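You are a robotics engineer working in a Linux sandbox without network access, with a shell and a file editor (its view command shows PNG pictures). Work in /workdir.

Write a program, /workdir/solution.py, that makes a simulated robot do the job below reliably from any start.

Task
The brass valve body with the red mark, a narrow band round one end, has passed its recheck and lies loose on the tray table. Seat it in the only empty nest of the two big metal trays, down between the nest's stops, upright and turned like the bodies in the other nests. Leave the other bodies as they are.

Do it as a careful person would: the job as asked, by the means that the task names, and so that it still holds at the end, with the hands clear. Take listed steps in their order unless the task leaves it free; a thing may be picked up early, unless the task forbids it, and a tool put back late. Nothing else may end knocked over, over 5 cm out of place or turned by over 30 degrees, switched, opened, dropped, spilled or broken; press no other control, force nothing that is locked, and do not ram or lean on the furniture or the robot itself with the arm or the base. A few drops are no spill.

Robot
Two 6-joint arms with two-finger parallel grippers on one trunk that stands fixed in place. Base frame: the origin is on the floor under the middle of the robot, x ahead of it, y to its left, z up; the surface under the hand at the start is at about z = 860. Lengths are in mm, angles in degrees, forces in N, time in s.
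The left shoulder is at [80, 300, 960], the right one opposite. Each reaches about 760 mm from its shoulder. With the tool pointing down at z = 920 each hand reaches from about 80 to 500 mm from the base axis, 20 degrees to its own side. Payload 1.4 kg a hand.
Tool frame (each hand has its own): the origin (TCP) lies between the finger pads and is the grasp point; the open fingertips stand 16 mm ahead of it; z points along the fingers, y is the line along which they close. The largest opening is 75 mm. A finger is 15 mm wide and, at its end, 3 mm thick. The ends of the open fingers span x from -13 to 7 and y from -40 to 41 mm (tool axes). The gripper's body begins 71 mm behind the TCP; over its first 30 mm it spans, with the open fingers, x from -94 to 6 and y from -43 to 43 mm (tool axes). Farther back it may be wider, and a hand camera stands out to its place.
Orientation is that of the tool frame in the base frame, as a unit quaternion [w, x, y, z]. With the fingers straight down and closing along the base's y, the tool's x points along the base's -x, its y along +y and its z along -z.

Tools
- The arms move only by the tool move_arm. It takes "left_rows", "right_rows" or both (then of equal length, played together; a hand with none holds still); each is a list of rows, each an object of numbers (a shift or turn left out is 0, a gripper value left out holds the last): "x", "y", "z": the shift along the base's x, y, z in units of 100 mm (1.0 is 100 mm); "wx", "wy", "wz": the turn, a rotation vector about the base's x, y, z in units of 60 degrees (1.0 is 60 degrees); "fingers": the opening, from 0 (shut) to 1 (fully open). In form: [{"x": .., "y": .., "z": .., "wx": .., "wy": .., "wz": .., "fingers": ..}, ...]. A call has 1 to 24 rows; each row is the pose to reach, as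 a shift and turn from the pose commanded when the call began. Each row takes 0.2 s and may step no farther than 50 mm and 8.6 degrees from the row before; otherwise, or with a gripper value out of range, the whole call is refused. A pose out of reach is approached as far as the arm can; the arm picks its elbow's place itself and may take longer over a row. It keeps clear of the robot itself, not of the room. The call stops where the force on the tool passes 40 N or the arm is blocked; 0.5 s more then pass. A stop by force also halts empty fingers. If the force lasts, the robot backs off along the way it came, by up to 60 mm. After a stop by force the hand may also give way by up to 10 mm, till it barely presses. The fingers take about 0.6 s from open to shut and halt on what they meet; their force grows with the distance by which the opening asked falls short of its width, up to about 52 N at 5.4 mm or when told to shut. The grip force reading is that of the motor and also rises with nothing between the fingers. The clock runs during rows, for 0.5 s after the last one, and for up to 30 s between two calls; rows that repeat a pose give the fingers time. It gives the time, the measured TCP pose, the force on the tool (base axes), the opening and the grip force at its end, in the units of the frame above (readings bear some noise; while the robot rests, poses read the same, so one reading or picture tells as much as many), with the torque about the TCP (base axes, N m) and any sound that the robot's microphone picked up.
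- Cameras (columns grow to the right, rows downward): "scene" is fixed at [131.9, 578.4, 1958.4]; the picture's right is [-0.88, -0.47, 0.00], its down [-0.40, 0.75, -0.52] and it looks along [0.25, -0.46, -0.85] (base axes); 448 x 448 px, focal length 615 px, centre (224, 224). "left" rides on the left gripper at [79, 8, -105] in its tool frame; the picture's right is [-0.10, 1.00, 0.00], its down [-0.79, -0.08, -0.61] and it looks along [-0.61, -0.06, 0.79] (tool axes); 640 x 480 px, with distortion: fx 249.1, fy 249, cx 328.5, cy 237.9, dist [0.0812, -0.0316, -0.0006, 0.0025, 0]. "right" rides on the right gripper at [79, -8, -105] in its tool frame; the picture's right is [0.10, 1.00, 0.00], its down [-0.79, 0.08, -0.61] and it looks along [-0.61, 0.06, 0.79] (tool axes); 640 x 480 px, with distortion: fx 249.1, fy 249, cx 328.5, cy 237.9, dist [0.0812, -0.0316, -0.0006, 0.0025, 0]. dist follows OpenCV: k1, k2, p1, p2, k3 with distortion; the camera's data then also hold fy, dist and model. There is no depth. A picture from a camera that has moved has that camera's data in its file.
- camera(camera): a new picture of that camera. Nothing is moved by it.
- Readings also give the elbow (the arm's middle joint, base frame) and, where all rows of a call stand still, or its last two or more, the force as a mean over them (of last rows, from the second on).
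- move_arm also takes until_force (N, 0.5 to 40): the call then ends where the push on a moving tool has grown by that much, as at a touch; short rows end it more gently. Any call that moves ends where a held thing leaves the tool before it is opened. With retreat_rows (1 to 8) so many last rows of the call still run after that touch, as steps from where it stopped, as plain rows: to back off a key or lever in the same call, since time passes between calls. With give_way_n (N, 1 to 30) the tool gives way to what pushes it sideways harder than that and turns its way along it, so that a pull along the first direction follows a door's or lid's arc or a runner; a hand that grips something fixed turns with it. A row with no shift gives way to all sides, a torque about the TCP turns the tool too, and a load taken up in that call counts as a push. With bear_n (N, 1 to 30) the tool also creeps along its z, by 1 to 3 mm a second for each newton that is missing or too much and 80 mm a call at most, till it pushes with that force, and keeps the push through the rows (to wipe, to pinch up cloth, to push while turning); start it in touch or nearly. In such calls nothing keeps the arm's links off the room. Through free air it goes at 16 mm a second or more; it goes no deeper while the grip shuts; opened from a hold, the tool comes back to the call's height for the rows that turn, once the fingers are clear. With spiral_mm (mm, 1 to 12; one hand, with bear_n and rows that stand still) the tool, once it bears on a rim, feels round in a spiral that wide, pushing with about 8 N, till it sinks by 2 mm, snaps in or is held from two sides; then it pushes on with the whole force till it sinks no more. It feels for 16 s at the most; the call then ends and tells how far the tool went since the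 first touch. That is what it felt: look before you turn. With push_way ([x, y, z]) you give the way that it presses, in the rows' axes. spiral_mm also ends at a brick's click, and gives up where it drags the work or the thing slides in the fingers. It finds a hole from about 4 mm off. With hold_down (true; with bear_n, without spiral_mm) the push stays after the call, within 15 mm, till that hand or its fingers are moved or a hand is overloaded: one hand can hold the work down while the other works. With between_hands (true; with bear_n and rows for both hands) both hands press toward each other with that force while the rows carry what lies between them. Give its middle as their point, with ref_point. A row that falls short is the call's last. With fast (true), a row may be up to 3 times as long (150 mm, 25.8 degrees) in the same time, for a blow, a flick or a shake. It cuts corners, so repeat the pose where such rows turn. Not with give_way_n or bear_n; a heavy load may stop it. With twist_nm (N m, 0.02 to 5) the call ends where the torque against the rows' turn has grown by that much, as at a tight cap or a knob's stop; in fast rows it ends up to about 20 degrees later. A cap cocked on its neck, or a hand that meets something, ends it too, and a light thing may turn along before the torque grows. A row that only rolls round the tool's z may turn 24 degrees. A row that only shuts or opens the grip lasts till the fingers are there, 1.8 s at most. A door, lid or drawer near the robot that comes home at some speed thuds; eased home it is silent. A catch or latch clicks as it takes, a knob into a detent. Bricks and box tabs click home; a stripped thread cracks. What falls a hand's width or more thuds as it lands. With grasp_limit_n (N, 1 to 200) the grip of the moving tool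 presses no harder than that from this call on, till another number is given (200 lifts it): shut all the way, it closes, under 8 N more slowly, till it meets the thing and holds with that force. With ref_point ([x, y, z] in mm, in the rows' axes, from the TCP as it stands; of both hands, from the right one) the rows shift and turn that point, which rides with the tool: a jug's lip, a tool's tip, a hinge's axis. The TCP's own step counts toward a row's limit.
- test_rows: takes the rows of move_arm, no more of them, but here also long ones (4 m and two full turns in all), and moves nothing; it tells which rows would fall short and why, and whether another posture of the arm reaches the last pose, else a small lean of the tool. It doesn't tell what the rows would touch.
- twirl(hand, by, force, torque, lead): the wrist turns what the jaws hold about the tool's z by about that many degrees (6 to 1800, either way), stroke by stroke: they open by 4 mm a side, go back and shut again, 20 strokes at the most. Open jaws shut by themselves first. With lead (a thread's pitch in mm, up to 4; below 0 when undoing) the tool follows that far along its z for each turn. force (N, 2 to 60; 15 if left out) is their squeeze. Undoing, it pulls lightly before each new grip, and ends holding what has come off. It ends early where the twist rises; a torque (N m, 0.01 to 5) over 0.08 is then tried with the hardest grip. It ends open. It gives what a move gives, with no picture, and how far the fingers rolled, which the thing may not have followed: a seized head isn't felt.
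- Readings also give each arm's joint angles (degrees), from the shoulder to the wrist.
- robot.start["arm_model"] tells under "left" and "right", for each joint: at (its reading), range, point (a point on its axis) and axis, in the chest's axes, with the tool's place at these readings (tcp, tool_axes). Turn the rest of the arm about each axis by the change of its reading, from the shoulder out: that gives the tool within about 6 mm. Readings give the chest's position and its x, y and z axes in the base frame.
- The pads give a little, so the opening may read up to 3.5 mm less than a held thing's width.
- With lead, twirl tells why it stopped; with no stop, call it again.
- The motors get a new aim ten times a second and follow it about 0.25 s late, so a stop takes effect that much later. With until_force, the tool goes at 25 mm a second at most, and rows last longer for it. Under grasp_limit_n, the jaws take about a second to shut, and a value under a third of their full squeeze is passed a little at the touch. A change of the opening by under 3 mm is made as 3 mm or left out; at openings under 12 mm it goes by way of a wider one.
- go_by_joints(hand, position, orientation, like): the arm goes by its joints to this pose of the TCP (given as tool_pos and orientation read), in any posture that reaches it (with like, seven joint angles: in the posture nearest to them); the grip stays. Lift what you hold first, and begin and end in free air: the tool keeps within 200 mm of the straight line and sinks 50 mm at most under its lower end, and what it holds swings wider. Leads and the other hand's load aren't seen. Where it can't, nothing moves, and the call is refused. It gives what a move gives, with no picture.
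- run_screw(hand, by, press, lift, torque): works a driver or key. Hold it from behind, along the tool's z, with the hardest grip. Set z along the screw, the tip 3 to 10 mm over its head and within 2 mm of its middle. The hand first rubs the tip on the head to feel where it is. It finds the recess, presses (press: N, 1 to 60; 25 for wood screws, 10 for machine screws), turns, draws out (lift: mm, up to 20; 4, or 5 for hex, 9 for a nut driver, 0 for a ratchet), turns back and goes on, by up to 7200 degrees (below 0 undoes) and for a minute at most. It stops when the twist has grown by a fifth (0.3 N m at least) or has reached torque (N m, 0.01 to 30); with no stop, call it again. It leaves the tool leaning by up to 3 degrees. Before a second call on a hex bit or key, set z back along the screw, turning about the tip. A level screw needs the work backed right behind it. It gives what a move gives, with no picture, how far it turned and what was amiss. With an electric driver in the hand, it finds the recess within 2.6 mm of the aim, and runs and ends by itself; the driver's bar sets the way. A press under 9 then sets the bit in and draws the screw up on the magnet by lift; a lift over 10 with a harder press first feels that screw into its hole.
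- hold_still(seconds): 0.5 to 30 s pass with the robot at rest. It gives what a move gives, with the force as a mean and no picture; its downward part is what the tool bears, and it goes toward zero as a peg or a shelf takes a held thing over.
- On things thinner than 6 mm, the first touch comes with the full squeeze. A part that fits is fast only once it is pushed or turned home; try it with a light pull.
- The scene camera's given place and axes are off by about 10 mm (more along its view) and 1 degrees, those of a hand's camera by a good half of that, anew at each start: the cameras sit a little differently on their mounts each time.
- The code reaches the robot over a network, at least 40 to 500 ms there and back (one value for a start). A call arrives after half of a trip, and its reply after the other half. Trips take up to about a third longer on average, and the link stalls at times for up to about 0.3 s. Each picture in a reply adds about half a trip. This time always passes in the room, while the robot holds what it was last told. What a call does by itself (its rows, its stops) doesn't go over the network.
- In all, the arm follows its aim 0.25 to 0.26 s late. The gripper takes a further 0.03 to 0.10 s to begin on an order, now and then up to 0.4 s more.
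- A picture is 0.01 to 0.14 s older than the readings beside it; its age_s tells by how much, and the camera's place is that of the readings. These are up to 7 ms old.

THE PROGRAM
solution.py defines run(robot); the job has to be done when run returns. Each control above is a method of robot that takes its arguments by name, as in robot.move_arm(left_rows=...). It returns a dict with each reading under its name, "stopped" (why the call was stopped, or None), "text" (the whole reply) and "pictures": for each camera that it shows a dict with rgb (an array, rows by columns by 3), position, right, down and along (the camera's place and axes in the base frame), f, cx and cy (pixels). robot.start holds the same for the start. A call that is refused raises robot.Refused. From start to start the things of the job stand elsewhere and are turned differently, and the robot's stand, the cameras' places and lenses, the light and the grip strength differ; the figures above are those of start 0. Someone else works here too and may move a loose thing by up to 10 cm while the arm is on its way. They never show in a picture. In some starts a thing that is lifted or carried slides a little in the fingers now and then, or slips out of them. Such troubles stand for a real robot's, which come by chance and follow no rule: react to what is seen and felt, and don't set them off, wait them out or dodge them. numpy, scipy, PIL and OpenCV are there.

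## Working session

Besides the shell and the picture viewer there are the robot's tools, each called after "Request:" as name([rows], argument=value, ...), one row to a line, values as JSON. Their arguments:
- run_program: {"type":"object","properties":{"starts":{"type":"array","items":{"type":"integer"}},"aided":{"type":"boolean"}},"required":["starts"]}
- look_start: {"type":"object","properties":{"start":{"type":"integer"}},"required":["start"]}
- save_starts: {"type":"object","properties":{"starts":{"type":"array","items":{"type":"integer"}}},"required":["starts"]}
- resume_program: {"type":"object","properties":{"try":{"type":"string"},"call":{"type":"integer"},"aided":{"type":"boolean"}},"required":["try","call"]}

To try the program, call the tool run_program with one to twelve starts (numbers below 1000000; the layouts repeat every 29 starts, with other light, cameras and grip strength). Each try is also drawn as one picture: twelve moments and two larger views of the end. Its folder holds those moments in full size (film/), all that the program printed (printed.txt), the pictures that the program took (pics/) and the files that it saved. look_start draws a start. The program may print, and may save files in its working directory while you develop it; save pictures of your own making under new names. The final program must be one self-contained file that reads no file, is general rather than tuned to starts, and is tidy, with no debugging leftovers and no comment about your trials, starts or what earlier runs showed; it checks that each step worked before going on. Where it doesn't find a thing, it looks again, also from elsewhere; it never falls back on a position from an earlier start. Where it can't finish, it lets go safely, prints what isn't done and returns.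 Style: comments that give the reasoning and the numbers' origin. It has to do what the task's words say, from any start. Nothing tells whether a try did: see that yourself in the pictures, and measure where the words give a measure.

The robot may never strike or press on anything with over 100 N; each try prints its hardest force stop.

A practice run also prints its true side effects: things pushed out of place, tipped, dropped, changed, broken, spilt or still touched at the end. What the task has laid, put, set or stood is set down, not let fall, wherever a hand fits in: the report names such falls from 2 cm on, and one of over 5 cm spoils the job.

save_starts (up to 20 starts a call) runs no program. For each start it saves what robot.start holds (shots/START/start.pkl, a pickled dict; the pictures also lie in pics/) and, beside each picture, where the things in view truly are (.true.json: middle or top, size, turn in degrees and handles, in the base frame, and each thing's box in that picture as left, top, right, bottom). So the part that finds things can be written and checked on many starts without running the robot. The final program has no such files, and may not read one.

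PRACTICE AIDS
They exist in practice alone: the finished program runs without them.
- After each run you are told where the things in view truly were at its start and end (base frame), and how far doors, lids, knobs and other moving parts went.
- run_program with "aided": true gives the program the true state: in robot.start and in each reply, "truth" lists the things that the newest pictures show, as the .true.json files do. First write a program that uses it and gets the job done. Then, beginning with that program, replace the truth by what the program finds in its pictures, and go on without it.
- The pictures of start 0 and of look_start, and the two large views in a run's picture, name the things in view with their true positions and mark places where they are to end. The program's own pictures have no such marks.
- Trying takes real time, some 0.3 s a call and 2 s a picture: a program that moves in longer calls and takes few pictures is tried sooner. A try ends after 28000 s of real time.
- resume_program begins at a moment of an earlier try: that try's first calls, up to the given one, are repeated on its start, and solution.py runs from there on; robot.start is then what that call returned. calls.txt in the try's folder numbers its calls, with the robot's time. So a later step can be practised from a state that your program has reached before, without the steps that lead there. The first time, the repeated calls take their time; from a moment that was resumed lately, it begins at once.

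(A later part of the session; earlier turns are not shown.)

View /workdir/dev/a.png

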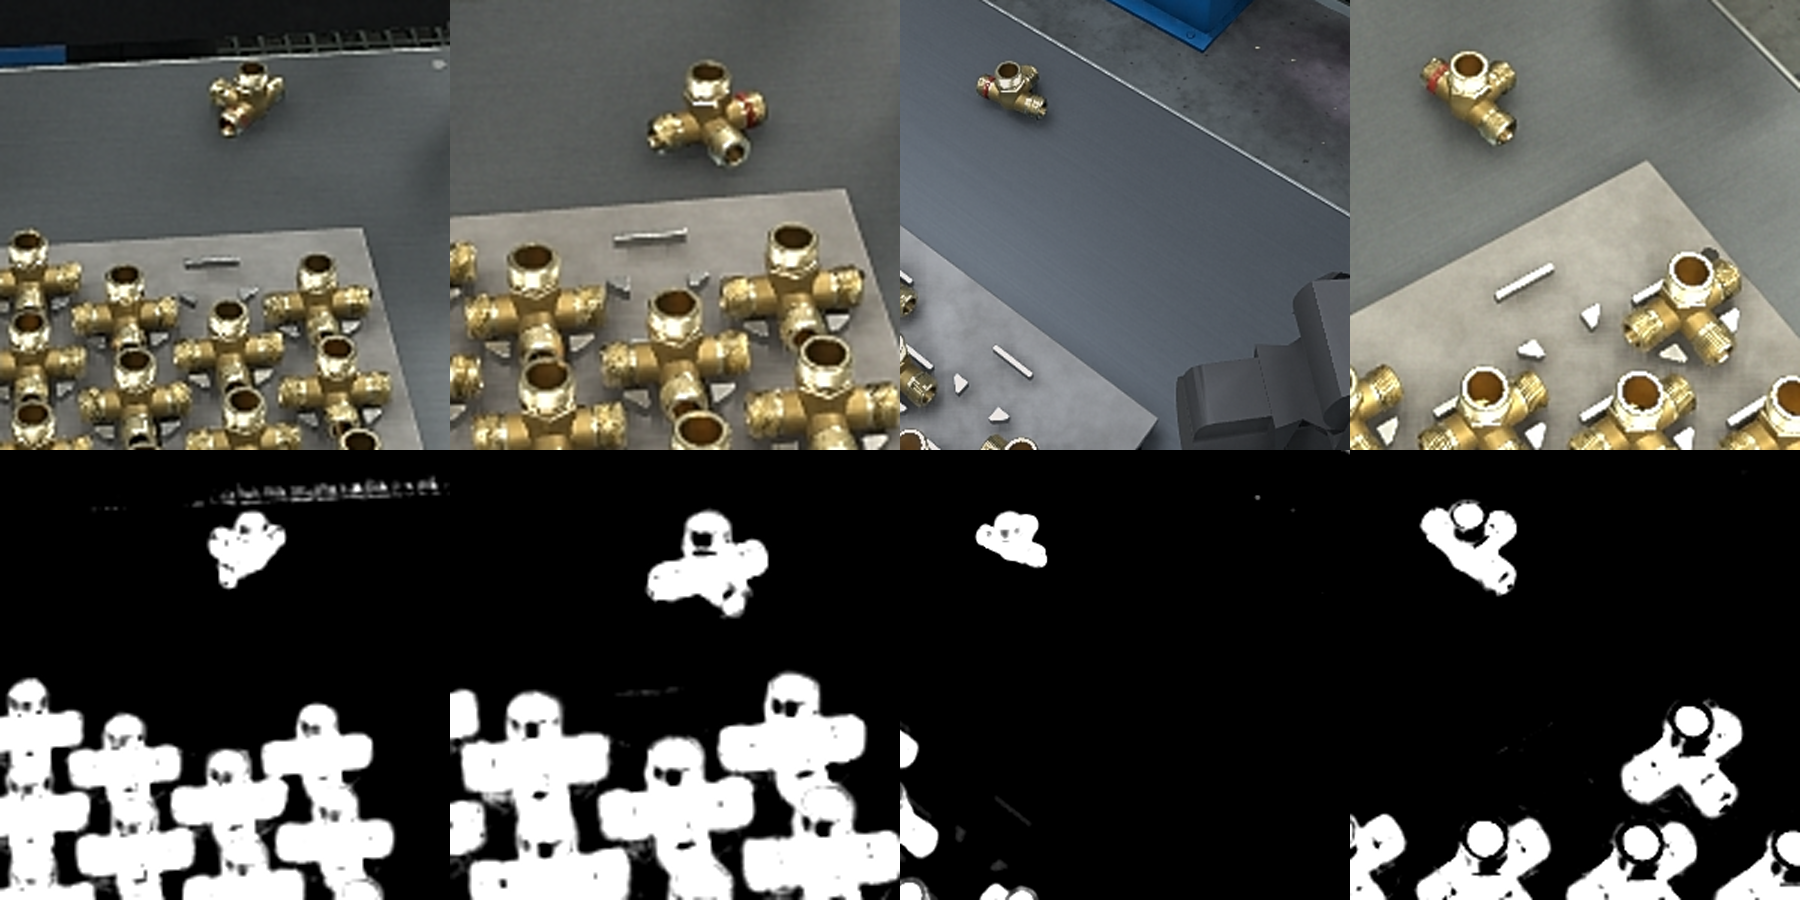

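```bash
cd /workdir; ls; ls dev src runs; cat src/a_vision.py
```

```text
dev
pics
runs
shots
solution.py
src
start0
dev:
a.png
b.png
calbody.py
calfinger.py
caltray.py
exlib.py
explore1.py
explore2.py
kin.py
mont.py
sheet0.png
sheet1.png
sheet2.png
t1.py
t2.py
t3.py
t4.py
t5.py
t6.py
t7.py
test_scene.py
trayviews.pkl
vis.py

runs:
002_start1
004_start0
005_start0
006_start2
006_start4

src:
a_vision.py
"""Seat the red-marked brass valve body in the empty nest of the trays.

The nest lies too far out for a hand that points straight down, so the body is
taken by its upright port with a leaning hand.  Where no single grip serves both
the body's place and the nest, the body is first set down nearer and turned.
The arms' readings are off by degrees, so every grip and every set-down is aimed
by fitting models of the body and the nests to the hand camera's pictures.

Lengths are in mm and poses are 4x4 matrices.  The body's frame has its origin
under the upright port, on the surface that the body rests on, x toward the red
band and the branch along -y.  A nest's frame is that of a body seated in it.
"""
from collections import namedtuple

import cv2
import numpy as np
from numpy.linalg import inv, norm
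from scipy.ndimage import map_coordinates, maximum_filter
from scipy.optimize import least_squares
from scipy.spatial import ConvexHull
from scipy.spatial.transform import Rotation

TABLE_Z = 860.0          # from the robot's description
TRAY_Z = TABLE_Z + 20.0  # the trays' top
# Sizes of the body and the trays, measured in calibrated close-up pictures.
BODY_TOP = 50.6          # the upright port's rim
TUBE_Z = 11.3            # the axis of the run and the branch
STOP_TOP = 8.0           # the stops leave about 5 mm round a seated body
PITCH = np.array([70.0, -44.55])  # nests lie at PITCH * (i, j), with i + j even
TRAY_MARGIN = 55.0       # from the front row of nests to the tray's edge


# ---------------------------------------------------------------- poses

def pose(R, p):
    R, p = np.asarray(R, float), np.asarray(p, float)
    T = np.zeros(np.broadcast_shapes(R.shape[:-2], p.shape[:-1]) + (4, 4))
    T[..., :3, :3], T[..., :3, 3], T[..., 3, 3] = R, p, 1
    return T


def euler(order, *angles):
    """Rotation matrices from angles in degrees, broadcast against each other."""
    a = np.stack(np.broadcast_arrays(*angles), -1).astype(float)
    R = Rotation.from_euler(order, a.reshape(-1, len(order)), degrees=True)
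    return R.as_matrix().reshape(a.shape[:-1] + (3, 3))


def shift(x=0.0, y=0.0, z=0.0):
    return pose(np.eye(3), [x, y, z])


def upright(p, yaw):
    return pose(euler("Z", yaw), p)


def yaw_of(T):
    return np.degrees(np.arctan2(T[1, 0] - T[0, 1], T[0, 0] + T[1, 1]))


def tilt_of(T):
    return np.degrees(np.arccos(np.clip(T[2, 2], -1, 1)))


def apply(T, X):
    return np.asarray(X, float) @ np.swapaxes(T[..., :3, :3], -1, -2) + (
        T[:3, 3] if T.ndim == 2 else T[..., None, :3, 3])


def nudge(d):
    """The pose of a shift (mm) and a rotation vector (degrees) in one 6-vector."""
    return pose(Rotation.from_rotvec(d[..., 3:], degrees=True).as_matrix(), d[..., :3])


def offset(A, B):
    """The 6-vector d with A @ nudge(d) == B."""
    D = inv(A) @ B
    return np.r_[D[:3, 3], Rotation.from_matrix(D[:3, :3]).as_rotvec(degrees=True)]


def near(A, B, mm, degrees):
    d = offset(A, B)
    return norm(d[:3]) < mm and norm(d[3:]) < degrees


# ---------------------------------------------------------------- models

# What a surface looks like.  Each face of a steel stop counts on from STEEL.
NOTHING, THREAD, CASTING, BORE, BAND, END_FACE, HAND, STEEL = range(8)
EDGE_STEP = 2.0  # spacing of the points along a model's edges


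class Round:
    """A frustum from s[0] to s[1] along an axis; its far end may show a bore."""

    def __init__(self, origin, axis, s, r, kind, bore=0.0):
        self.origin, self.axis = np.array(origin, float), np.array(axis, float)
        self.s, self.r, self.kind, self.bore = s, np.broadcast_to(r, 2), kind, bore
        u = np.cross(self.axis, [1, 0, 0] if axis[2] else [0, 0, 1])
        a = np.linspace(0, 2 * np.pi, int(66 / EDGE_STEP), endpoint=False)
        out = np.outer(np.cos(a), u) + np.outer(np.sin(a), np.cross(self.axis, u))
        rings = list(zip(self.s, self.r)) + ([(s[1], bore)] if bore else [])
        self.points = np.vstack([self.origin + at * self.axis + radius * out for at, radius in rings])
        self.tangents = np.tile(np.cross(self.axis, out), (len(rings), 1))

    def hit(self, eye, rays):
        (s0, s1), (r0, r1) = self.s, self.r
        taper = (r1 - r0) / (s1 - s0)
        eye_s, ray_s = (eye - self.origin) @ self.axis, rays @ self.axis
        eye_r = eye - self.origin - eye_s * self.axis
        ray_r = rays - ray_s[:, None] * self.axis
        radius = r0 + taper * (eye_s - s0)
        a = (ray_r ** 2).sum(1) - (taper * ray_s) ** 2
        b = ray_r @ eye_r - taper * ray_s * radius
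        kind = np.full(len(rays), self.kind)
        with np.errstate(all="ignore"):
            t = (-b - np.sqrt(b * b - a * (eye_r @ eye_r - radius ** 2))) / a
            s = eye_s + t * ray_s
            t = np.where((s >= s0) & (s <= s1) & (t > 0), t, np.inf)
            if not s0 <= eye_s <= s1:
                end = int(eye_s > s1)
                t_end = (self.s[end] - eye_s) / ray_s
                r_end = norm(eye_r + t_end[:, None] * ray_r, axis=1)
                on_end = (r_end <= self.r[end]) & (t_end > 0) & (t_end < t)
                t = np.where(on_end, t_end, t)
                if end and self.bore:
                    kind[on_end] = np.where(r_end[on_end] < self.bore, BORE, END_FACE)
        return t, kind

    def edges(self, eye):
        """The rims and, for a cylinder, the two lines where the sight grazes it."""
        if self.r[0] != self.r[1]:
            return self.points, self.tangents
        out = eye - self.origin - (eye - self.origin) @ self.axis * self.axis
        cos = min(self.r[0] / norm(out), 1.0)
        out, side = out / norm(out), np.cross(self.axis, out / norm(out))
        line = self.origin + np.outer(np.arange(self.s[0] + 1, self.s[1], EDGE_STEP), self.axis)
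        limbs = [line + self.r[0] * (cos * out + k * np.sqrt(1 - cos ** 2) * side) for k in (-1, 1)]
        return (np.vstack([self.points] + limbs),
                np.vstack([self.tangents, np.tile(self.axis, (2 * len(line), 1))]))


class Convex:
    """The convex hull of some corners."""

    def __init__(self, corners, kind):
        self.planes = np.unique(ConvexHull(corners).equations.round(6), axis=0)
        self.kind = kind

    def hit(self, eye, rays):
        slope = rays @ self.planes[:, :3].T
        with np.errstate(all="ignore"):
            t = -(self.planes[:, :3] @ eye + self.planes[:, 3]) / slope
        enter = np.where(slope < 0, t, -np.inf)
        first, leave = enter.max(1), np.where(slope >= 0, t, np.inf).min(1)
        kind = self.kind + enter.argmax(1) * (self.kind == STEEL)
        return np.where((first < leave) & (first > 0), first, np.inf), kind


def along_lines(lines, step):
    """Points and tangents along straight pieces given by their two ends."""
    points, tangents = [], []
    for a, b in np.array(lines, float):
        n = max(1, round(norm(b - a) / step))
        points.append(a + np.outer((np.arange(n) + 0.5) / n, b - a))
        tangents.append(np.tile((b - a) / norm(b - a), (n, 1)))
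    return np.vstack(points), np.vstack(tangents)


class Prism(Convex):
    """An upright prism over a convex outline."""

    def __init__(self, outline, z, kind):
        low, high = (np.c_[outline, np.full(len(outline), level)] for level in z)
        super().__init__(np.vstack([low, high]), kind)
        self.lines = along_lines([*zip(low, np.roll(low, 1, 0)), *zip(high, np.roll(high, 1, 0)),
                                  *zip(low, high)], EDGE_STEP)

    def edges(self, eye):
        return self.lines


def body_model():
    """Three like threaded tubes, and the upright port with its hexagon."""
    parts = []
    hub, foot, up = (0, 0, TUBE_Z), (0, 0, 0), (0, 0, 1)
    for axis in ((1, 0, 0), (-1, 0, 0), (0, -1, 0)):
        parts += [Round(hub, axis, (0, 21.4), 10.5, CASTING),
                  Round(hub, axis, (21.4, 25), 10.5, THREAD),
                  Round(hub, axis, (25, 36.3), 11.25, THREAD),
                  Round(hub, axis, (36.3, 38), (11.25, 10), THREAD, bore=6.9)]
    corners = np.radians(np.arange(30, 360, 60))
    return parts + [Round(foot, up, (3, 27.3), 12.5, CASTING),
                    Prism(15.8 * np.c_[np.cos(corners), np.sin(corners)], (27.3, 34.9), CASTING),
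                    Round(foot, up, (34.9, 39.3), 11.8, THREAD),
                    Round(foot, up, (39.3, 48.8), 14, THREAD),
                    Round(foot, up, (48.8, BODY_TOP), (14, 11.8), THREAD, bore=10.15)]


PLAIN_BODY = body_model()
RED_BAND = Round((0, 0, TUBE_Z), (1, 0, 0), (25, 28.8), 11.7, BAND)
MARKED_BODY = PLAIN_BODY + [RED_BAND]
# A nest is a bar behind the run and a wedge on each side of the branch.
WEDGE = np.array([(16.5, -16.5), (28.5, -16.5), (28.5, -19), (19, -27.5), (16.5, -27.5)])
STOPS = [Prism(outline, (0, STOP_TOP), STEEL)
         for outline in (np.array([(-20, 17), (20, 17), (20, 21), (-20, 21)]), WEDGE, WEDGE * [-1, 1])]
FULL_NEST = PLAIN_BODY + STOPS
BODY_MIDDLE = np.array([0, 0, 20.0])

# A model with its pose; a ball of this radius round BODY_MIDDLE holds all of it.
Thing = namedtuple("Thing", "parts pose radius", defaults=[48.0])


def placed(T, things):
    return [thing._replace(pose=T @ thing.pose) for thing in things]


def hand_model(opening):
    """The fingers and the gripper in the tool frame, a little too big, to mask them out."""
    face = np.array([(7, 18), (-9, 16), (-16, 7), (-96, -71), (7, -71)])
    thickness = 7 + (18 - face[:, 1]) * 0.3
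    fingers = [Convex(np.vstack([np.c_[face[:, 0], side * (opening / 2 - 2 + k * thickness), face[:, 1]]
                                 for k in (0, 1)]), HAND) for side in (-1, 1)]
    gripper = Convex([(x, y, z) for x in (-96, 12) for y in (-55, 55) for z in (-200, -58)], HAND)
    return Thing(fingers + [gripper], np.eye(4), np.inf)


def cast(things, rays):
    """Depth and kind of what each ray from the camera meets first."""
    depth, kind = np.full(len(rays), np.inf), np.full(len(rays), NOTHING)
    unit = rays / norm(rays, axis=1)[:, None]
    for thing in things:
        middle = apply(thing.pose, BODY_MIDDLE)
        close = np.nonzero(middle @ middle - (unit @ middle) ** 2 < thing.radius ** 2)[0]
        eye, local = inv(thing.pose)[:3, 3], rays[close] @ thing.pose[:3, :3]
        for part in thing.parts if len(close) else ():
            t, k = part.hit(eye, local)
            first = t < depth[close]
            depth[close[first]], kind[close[first]] = t[first], k[first]
    return depth, kind


# ---------------------------------------------------------------- pictures

class View:
    """A picture with its camera and the colour cues drawn from it."""

    def __init__(self, picture):
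        axes = np.array([picture["right"], picture["down"], picture["along"]]).T
        self.pose = pose(Rotation.from_matrix(axes).as_matrix(), picture["position"])
        self.focal = np.array([picture["f"], picture.get("fy", picture["f"])])
        self.centre = np.array([picture["cx"], picture["cy"]]) - 0.5
        self.distortion = np.array(picture.get("dist", np.zeros(5)), float)
        rgb = cv2.GaussianBlur(np.asarray(picture["rgb"], np.float32), (0, 0), 0.6) + 8
        self.size = np.array(rgb.shape[1::-1])
        self.light = rgb.mean(2)
        r, g, b = np.moveaxis(rgb * self.white_balance(rgb), 2, 0)
        # Ratios tell what a pixel is, whatever the light: on grey steel both are 0, log(g/b)
        # is 0.3 on threads and 0.6 on the casting, and log(r/g) is over 0.6 on the band.
        self.yellow, self.red = np.log(g / b), np.log(r / g)
        self.brass = np.clip(np.maximum(self.yellow - 0.07, self.red - 0.3) / 0.12, 0, 1)
        # Differences mix linearly across a blurred edge, so they tell where it lies.
        self.yellow_step, self.red_step = g - b, r - g

    def white_balance(self, rgb):
        """Gains that make the bare table and trays grey."""
        grid = np.stack(np.meshgrid(np.arange(300, 800, 6), np.arange(-400, 250, 6), TABLE_Z), -1)
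        uv = self.project(apply(inv(self.pose), grid.reshape(-1, 3)))
        u, v = uv[self.shows(uv)].astype(int).T
        pixels = rgb[v, u] if len(u) > 300 else rgb[::5, ::5].reshape(-1, 3)
        ratios = np.log(pixels[:, [1]] / pixels)[pixels.mean(1) >= np.percentile(pixels.mean(1), 30)]
        # Brass is yellower than any bare surface, so the bluer part of the sample is bare.
        bare = ratios[ratios[:, 2] <= np.percentile(ratios[:, 2], 25) + 0.08]
        return np.exp(np.median(bare, 0)).astype(np.float32)

    def project(self, X):
        z = np.maximum(X[..., 2], 1e-3)
        x, y = np.clip(X[..., 0] / z, -1.6, 1.6), np.clip(X[..., 1] / z, -1.6, 1.6)
        k1, k2, p1, p2, k3 = self.distortion
        r2 = np.minimum(x * x + y * y, 3.0)
        gain = 1 + r2 * (k1 + r2 * (k2 + r2 * k3))
        return self.centre + self.focal * np.stack(
            [x * gain + 2 * p1 * x * y + p2 * (r2 + 2 * x * x),
             y * gain + p1 * (r2 + 2 * y * y) + 2 * p2 * x * y], -1)

    def rays(self, uv):
        X = np.c_[(uv - self.centre) / self.focal, np.ones(len(uv))]
        for _ in range(8):
            X[:, :2] += (uv - self.project(X)) / self.focal
        return X

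    def shows(self, uv, margin=1):
        return ((uv > margin) & (uv < self.size - 1 - margin)).all(-1)

    def sample(self, image, uv):
        return map_coordinates(image, [uv[..., 1], uv[..., 0]], order=1, mode="nearest")

    def image_normals(self, X, tangents):
        uv = self.project(X)
        along = self.project(X + 0.1 * tangents) - uv
        return uv, np.c_[along[:, 1], -along[:, 0]] / (norm(along, axis=1)[:, None] + 1e-9)

    def slopes(self, image, uv, normals, radius):
        """The image's slope across edge points, at half-pixel steps out to radius."""
        across = np.arange(-radius - 1, radius + 1.01, 0.5)[:, None, None] * normals[:, None, None]
        sideways = np.array([-1, 0, 1])[:, None] * (normals[:, ::-1] * [-1, 1])[:, None, None]
        profile = self.sample(image, uv[:, None, None] + across + sideways).mean(2)
        return profile[:, 2:] - profile[:, :-2]


def strongest(slopes, radius):
    """Offset and weight of the best peak in each row of slopes; 1 is a clear edge."""
    at = np.arange(-radius, radius + 0.01, 0.5)
    left, mid, right = slopes[:, :-2], slopes[:, 1:-1], slopes[:, 2:]
    peaks = np.where((mid > left) & (mid >= right), np.sqrt(np.maximum(mid, 0)), 0)
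    pick = np.arange(len(mid)), (peaks * np.exp(-0.5 * (at / radius) ** 2)).argmax(1)
    a, b, c = left[pick], mid[pick], right[pick]
    found = at[pick[1]] + 0.25 * np.clip((a - c) / (a - 2 * b + c - 1e-9), -1, 1)
    return found, np.where((peaks[pick] > 0) & (b > 0.25), np.minimum(b, 1), 0)


def visible_edges(view, T, things, others):
    """Edge points of things (posed in the frame T) that show, with the kinds on their two sides."""
    scene = placed(T, things) + others
    X, tangents = [], []
    for thing in things:
        in_camera = T @ thing.pose
        # Beyond 300 mm a body is too small in the picture to add anything.
        if thing is things[0] or norm(in_camera[:3, 3]) < 300:
            eye = inv(in_camera)[:3, 3]
            for points, along in (part.edges(eye) for part in thing.parts):
                X.append(apply(in_camera, points))
                tangents.append(along @ in_camera[:3, :3].T)
    X = np.vstack(X)
    uv, normals = view.image_normals(X, np.vstack(tangents))
    keep = view.shows(uv, 5) & (X[:, 2] > 20)
    X, uv, normals = X[keep], uv[keep], normals[keep]
    depth, kinds = cast(scene, view.rays(np.vstack([uv - 0.05 * normals, uv + 0.05 * normals])))
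    depth, kinds = depth.reshape(2, -1), kinds.reshape(2, -1)
    # An end face mirrors its surroundings, so only its edge to the bore can be relied on.
    vague = (kinds == END_FACE).any(0) & ~(kinds == BORE).any(0)
    keep = ((kinds[0] != kinds[1]) & (abs(depth.min(0) - X[:, 2]) < 1.2)
            & ~vague & ~(kinds == HAND).any(0))
    return apply(inv(T), X[keep]), uv[keep], normals[keep], kinds[:, keep]


def match_edges(view, uv, normals, kinds, radius):
    """Search across each edge point in the cue that tells its two sides apart."""
    def rise(flags):
        return np.sign(np.diff(flags.astype(int), axis=0)).T

    yellowness = 2 * (kinds == CASTING) + (kinds == THREAD)
    # The divisors are the slopes, in grey levels a pixel, of a faint but clear edge.
    slopes = view.slopes(view.yellow_step, uv, normals, radius) * rise(yellowness) / 6
    light = view.slopes(view.light, uv, normals, radius)
    red = view.slopes(view.red_step, uv, normals, radius)
    steel = ((kinds >= STEEL) | (kinds == NOTHING)).all(0)
    # Steel is brighter or darker than the tray by what it mirrors, and its edges lie close
    # together: it counts only once the brass has brought the model near.
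    slopes[steel] = abs(light[steel]) / 10 * (radius <= 3)
    for kind, cue in ((BORE, -light / 15), (BAND, red / 9)):
        touches = (kinds == kind).any(0)
        slopes[touches] = (cue * rise(kinds == kind))[touches]
    return (*strongest(slopes, radius), steel)


def solve_step(view, T, X, normals, found, weights, radius, prior, spread):
    """Move T so that the points X meet their edges; outliers count little."""
    uv = view.project(apply(T, X))
    J = np.stack([((view.project(apply(T @ nudge(d), X)) - uv) * normals).sum(1) * 100
                  for d in np.eye(6) / 100], 1)
    # Neighbouring edge points err together, so the prior is weighed against groups of ten.
    pull, back, d = 10 / np.asarray(spread, float) ** 2, offset(T, prior), np.zeros(6)
    for _ in range(6):
        w = weights / (1 + ((found - J @ d) / (radius / 4)) ** 2) * 4 / radius
        d = np.linalg.solve((J.T * w) @ J + np.diag(pull), (J.T * w) @ found + pull * back)
    return T @ nudge(d), (weights > 0) & (abs(found - J @ d) < 1.0)


# support: the share of the brass edges that were met; steel: that of the first thing's stops.
Fit = namedtuple("Fit", "pose support steel")


def fit_edges(view, T, things, others, radii, spread=(15, 15, 15, 8, 8, 8)):
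    """Refine T, the pose of things in the camera, searching ever closer to their edges."""
    prior = T
    for radius in radii:
        X, uv, normals, kinds = visible_edges(view, T, things, others)
        if len(X) < 30:
            return Fit(T, 0.0, 0.0)
        found, weights, steel = match_edges(view, uv, normals, kinds, radius)
        # The stops are exact, while each seated body lies a little its own way.
        T, met = solve_step(view, T, X, normals, found, weights * (1 + 2 * steel), radius, prior, spread)
    own = steel & (abs(X[:, :2]) < 30).all(1)
    return Fit(T, met[~steel].sum() / max((~steel).sum(), 30), met[own].sum() / max(own.sum(), 10))


def fit_mask(view, T, things, others, spread, ground=None):
    """Bring T roughly into place by a random search that lays the model's brass on the picture's.

    Bare points are taken on the plane that the things stand on, where ground(points) holds.
    """
    rng = np.random.default_rng(0)
    spread, prior = np.asarray(spread, float), T
    step = 3 if len(things) == 1 else 6
    grid = np.stack(np.meshgrid(*(np.arange(2, n, step) for n in view.size)), -1)
    rays = view.rays(grid.reshape(-1, 2).astype(float))
    for blur, scale in ((4, 1.0), (2, 0.4)):
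        depth, kind = cast(placed(T, things), rays)
        hidden = cast(others, rays)[0] < np.minimum(depth, 1e6)
        brass = (kind != NOTHING) & (kind < HAND)
        mask, box = brass.reshape(grid.shape[:2]).astype(np.uint8), np.ones((7, 7))
        use = (cv2.dilate(mask, box) != cv2.erode(mask, box)).ravel() & ~hidden
        to_ground = (T[:3, 3] @ T[:3, 2]) / (rays @ T[:3, 2] - 1e-9)
        depth = np.where(brass, depth, to_ground)
        X = apply(inv(T), rays * depth[:, None])
        use &= brass | ((depth > 0) & (ground(X) if ground else norm(X, axis=1) < 200))
        if use.sum() < 30:
            return T
        X, label = X[use], np.where(brass[use], 1.0, -1.0)
        image = 2 * view.brass - 1
        covered = cv2.resize((hidden & ~brass).reshape(mask.shape).astype(np.uint8), None, fx=step, fy=step)
        image[:covered.shape[0], :covered.shape[1]] *= 1 - covered[:image.shape[0], :image.shape[1]]
        image = cv2.GaussianBlur(image, (0, 0), blur)
        mean, cov = np.zeros(6), np.diag((spread * scale) ** 2)
        for _ in range(14):
            tries = rng.multivariate_normal(mean, cov, 250)
            uv = view.project(apply(T @ nudge(tries), X))
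            u, v = np.moveaxis(np.clip(uv + 0.5, 0, view.size - 1).astype(int), -1, 0)
            score = (image[v, u] * view.shows(uv) * label).mean(1)
            score -= 0.004 * (((tries + offset(prior, T)) / spread) ** 2).sum(1)
            best = tries[np.argsort(-score)[:25]]
            mean, cov = best.mean(0), 0.6 * np.cov(best.T) + 0.3 * cov
        T = T @ nudge(mean)
    return T


def band_share(view, T, others):
    """The share of red where the band of a body at T should show; None if it is hidden."""
    ring = RED_BAND.points.reshape(2, -1, 3)
    uv = view.project(apply(T, np.vstack([ring[0] * k + ring[1] * (1 - k) for k in (0.35, 0.65)])))
    uv = uv[view.shows(uv)]
    uv = uv[cast([Thing(MARKED_BODY, T)] + others, view.rays(uv))[1] == BAND]
    return (view.sample(view.red, uv) > 0.45).mean() if len(uv) >= 12 else None


# ---------------------------------------------------------------- searching

def body_candidates(view, camera, places, count):
    """The upright poses, at the given places, that look most like a body standing free."""
    ends = np.array([(38, 0, TUBE_Z), (-38, 0, TUBE_Z), (0, -38, TUBE_Z), (0, 0, BODY_TOP)])
    hub = np.array([0, 0, TUBE_Z])
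    solid = np.vstack([hub + k * (ends - hub) for k in (0.4, 0.6, 0.8)])
    free = np.array([(r * np.cos(a), r * np.sin(a), TUBE_Z)
                     for r, n in ((27, 16), (36, 16), (52, 12)) for a in np.arange(n) * 2 * np.pi / n])
    to_camera = inv(camera)

    def brass_at(X):
        uv = view.project(X)
        return np.where(view.shows(uv), view.sample(view.brass, uv), 0.4)

    def score(T):
        T = to_camera @ T
        inside, outside = apply(T, solid), apply(T, free)
        # A free point counts unless the sight to it passes through the body.
        sight = outside / norm(outside, axis=-1, keepdims=True)
        core = np.concatenate([inside, apply(T, np.vstack([hub + 0.95 * (ends - hub), hub]))], 1)
        miss = (core ** 2).sum(-1)[:, None] - (sight @ core.transpose(0, 2, 1)) ** 2
        clear = miss.min(-1) > 16.0 ** 2
        bare = (brass_at(outside) * clear).sum(1) / np.maximum(clear.sum(1), 1)
        return brass_at(inside).mean(1) - 1.5 * bare

    column = brass_at(apply(to_camera, places[:, None] + [(0, 0, z) for z in (12, 26, 40)])).mean(1)
    ring = brass_at(apply(to_camera, places[:, None] + 1.3 * free[-12:])).mean(1)
    likely = np.argsort(ring - column)[:300]
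    places = places[likely[column[likely] > 0.5]]
    if not len(places):
        return []
    poses = upright(places[:, None], np.arange(0, 360, 12.0)).reshape(-1, 4, 4)
    scores, best = score(poses), []
    while len(best) < count and scores.max() > 0.4:
        best.append(poses[scores.argmax()])
        scores[(norm(poses[:, :2, 3] - best[-1][:2, 3], axis=1) < 25)
               & (poses[:, :3, 0] @ best[-1][:3, 0] > 0.75)] = -1
    return best


def find_ports(view):
    """Where the upright ports of the seated bodies are: a dark brown disc in a bright rim."""
    xs, ys = np.arange(400, 1150, 2.0), np.arange(-750, 600, 2.0)
    grid = np.stack(np.meshgrid(xs, ys, TRAY_Z + BODY_TOP), -1)[:, :, 0]
    uv = view.project(apply(inv(view.pose), grid))
    r = np.hypot(*np.mgrid[-7:8, -7:8]) * 2
    disc, rim = (m / m.sum() for m in (r < 7, (r > 10.5) & (r < 14)))
    brown = cv2.filter2D(view.sample(view.yellow + view.red, uv), -1, disc - rim)
    dark = cv2.filter2D(view.sample(np.log(view.light), uv), -1, rim - disc)
    score = np.sqrt(np.maximum(brown, 0) * np.maximum(dark, 0)) * view.shows(uv, 3)
    score *= cv2.filter2D(view.sample(view.brass, uv), -1, disc + rim) > 1.2
    peaks = (score == maximum_filter(score, 21)) & (score > max(0.2, 0.45 * score.max()))
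    return grid[peaks][:, :2]


def stops_contrast(view, nests):
    """For poses of a nest: how much its bar and both wedges stand out, bright, from the tray."""
    def level(points, z):
        X = apply(inv(view.pose) @ nests, [(x, y, z) for x, y in points])
        return np.log(view.sample(view.light, view.project(X)))

    bar = [level([(x, y) for x in range(-15, 16, 5)], STOP_TOP).mean(1) for y in (12, 19, 26)]
    parts = [bar[1] - np.maximum(bar[0], bar[2])]
    for x in (-20.5, 20.5):
        around = [(x + 11 * np.cos(a), -20.5 + 11 * np.sin(a)) for a in np.arange(8) * np.pi / 4]
        parts.append(level([(x, -20.5)], STOP_TOP)[:, 0] - np.percentile(level(around, STOP_TOP), 70, axis=1))
    return np.cbrt(np.prod(np.maximum(parts, 0.005), 0))


def nest_candidates(view):
    """Gaps in the pattern of seated bodies that show stops, best first: (pose, filled sites)."""
    ports = find_ports(view)
    steps = PITCH * np.array([(1, 1), (1, -1), (-1, 1), (-1, -1), (0, 2), (0, -2)])
    pairs = (ports[:, None] - ports).reshape(-1, 2)
    pairs = pairs[abs(norm(pairs, axis=1) - 86) < 12]
    if len(pairs) < 4:
        return []
    yaws = np.arange(0, 180, 0.5)
    turned = steps @ euler("Z", yaws)[:, :2, :2].transpose(0, 2, 1)
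    best = np.exp(-((turned[:, :, None] - pairs) ** 2).sum(-1) / 32).sum((1, 2)).argmax()
    proposed = (ports[:, None] + turned[best]).reshape(-1, 2)
    proposed = proposed[norm(proposed[:, None] - ports, axis=2).min(1) > 30]
    slack = np.array([(x, y, 0) for x in range(-5, 6) for y in range(-5, 6)])
    found = []
    while len(proposed):
        same = norm(proposed - proposed[0], axis=1) < 14
        site, proposed = np.r_[proposed[same].mean(0), TRAY_Z], proposed[~same]
        nests = upright(site + slack[:, None], yaws[best] + np.array([0, 180])).reshape(-1, 4, 4)
        contrast = stops_contrast(view, nests)
        nest = nests[contrast.argmax()]
        floor = view.project(apply(inv(view.pose) @ nest, [(x, 5, 8) for x in (-12, 0, 12)]))
        if view.shows(floor).all() and view.sample(view.brass, floor).mean() < 0.6:
            found.append((contrast.max() * min(same.sum(), 2), nest))
    found.sort(key=lambda item: -item[0])
    return [(nest, filled_sites(nest, ports)) for _, nest in found[:3]]


def filled_sites(nest, ports):
    """The sites (i, j) round a nest that hold a body: all within the span of those seen."""
    index = apply(inv(nest), np.c_[ports, np.zeros(len(ports))])[:, :2] / PITCH
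    sites = index.round().astype(int)
    fits = (norm((index - sites) * PITCH, axis=1) < 12) & (sites.sum(1) % 2 == 0)
    sites = np.vstack([sites[fits & (abs(sites) <= [4, 4]).all(1)], (0, 0)])
    (i0, j0), (i1, j1) = sites.min(0), sites.max(0)
    return [(i, j) for i in range(i0, i1 + 1) for j in range(j0, j1 + 1)
            if (i + j) % 2 == 0 and (i, j) != (0, 0)]


def tray_model(sites):
    return [Thing(STOPS, np.eye(4))] + [Thing(FULL_NEST, shift(*PITCH * site)) for site in sites]


# The outline of the open finger at +y as its hand's camera sees it (tool frame), from
# the inner edge's root over the tip to the outer edge's root; measured in pictures.
FINGER_OUTLINE = np.array([
    (-27.5, 37.5, -15.1), (-20.2, 37.5, -3.3), (-13.1, 37.5, 5.9), (-7.2, 37.5, 12.5), (-2, 37.5, 15.2),
    (2.1, 37.5, 15.3), (4.3, 38.7, 16), (4.3, 40.3, 16), (5, 41, 10.7), (5, 42.1, 4.8), (5, 43.5, -4),
    (5, 46.5, -15.7), (5, 51.8, -28.7), (5, 57.3, -41.8)])


def fit_mount(views, mount):
    """Where the camera truly sits on the hand, from the open fingers' dark outline.

    Over several pictures the background averages out while the fingers stay.
    """
    view, light = views[0], np.log(np.mean([v.light for v in views], 0))
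    outlines = FINGER_OUTLINE, FINGER_OUTLINE[::-1] * [1, -1, 1]
    X, tangents = along_lines([pair for o in outlines for pair in zip(o, o[1:])], 1.0)
    T = prior = inv(mount)
    normals = view.image_normals(apply(T, X), tangents @ T[:3, :3].T)[1]
    # The camera sits some 5 mm off, more along its view: try all such shifts first.
    span = np.arange(-9, 9.1, 0.75)
    tries = pose(np.eye(3), np.stack(np.meshgrid(span, span, np.arange(-15, 16, 3.0)), -1).reshape(-1, 3)) @ T
    uv = view.project(apply(tries, X[::3]))
    rise = view.sample(light, uv + 1.5 * normals[::3]) - view.sample(light, uv - 1.5 * normals[::3])
    T = tries[np.clip(rise, -0.3, 0.3).mean(1).argmax()]
    for radius in (4, 3, 2, 2):
        found, weights = strongest(view.slopes(light, view.project(apply(T, X)), normals, radius) / 0.08, radius)
        T, met = solve_step(view, T, X, normals, found, weights, radius, prior, (15, 15, 15, 1.5, 1.5, 1.5))
    return inv(T) if met.mean() > 0.5 else None
```

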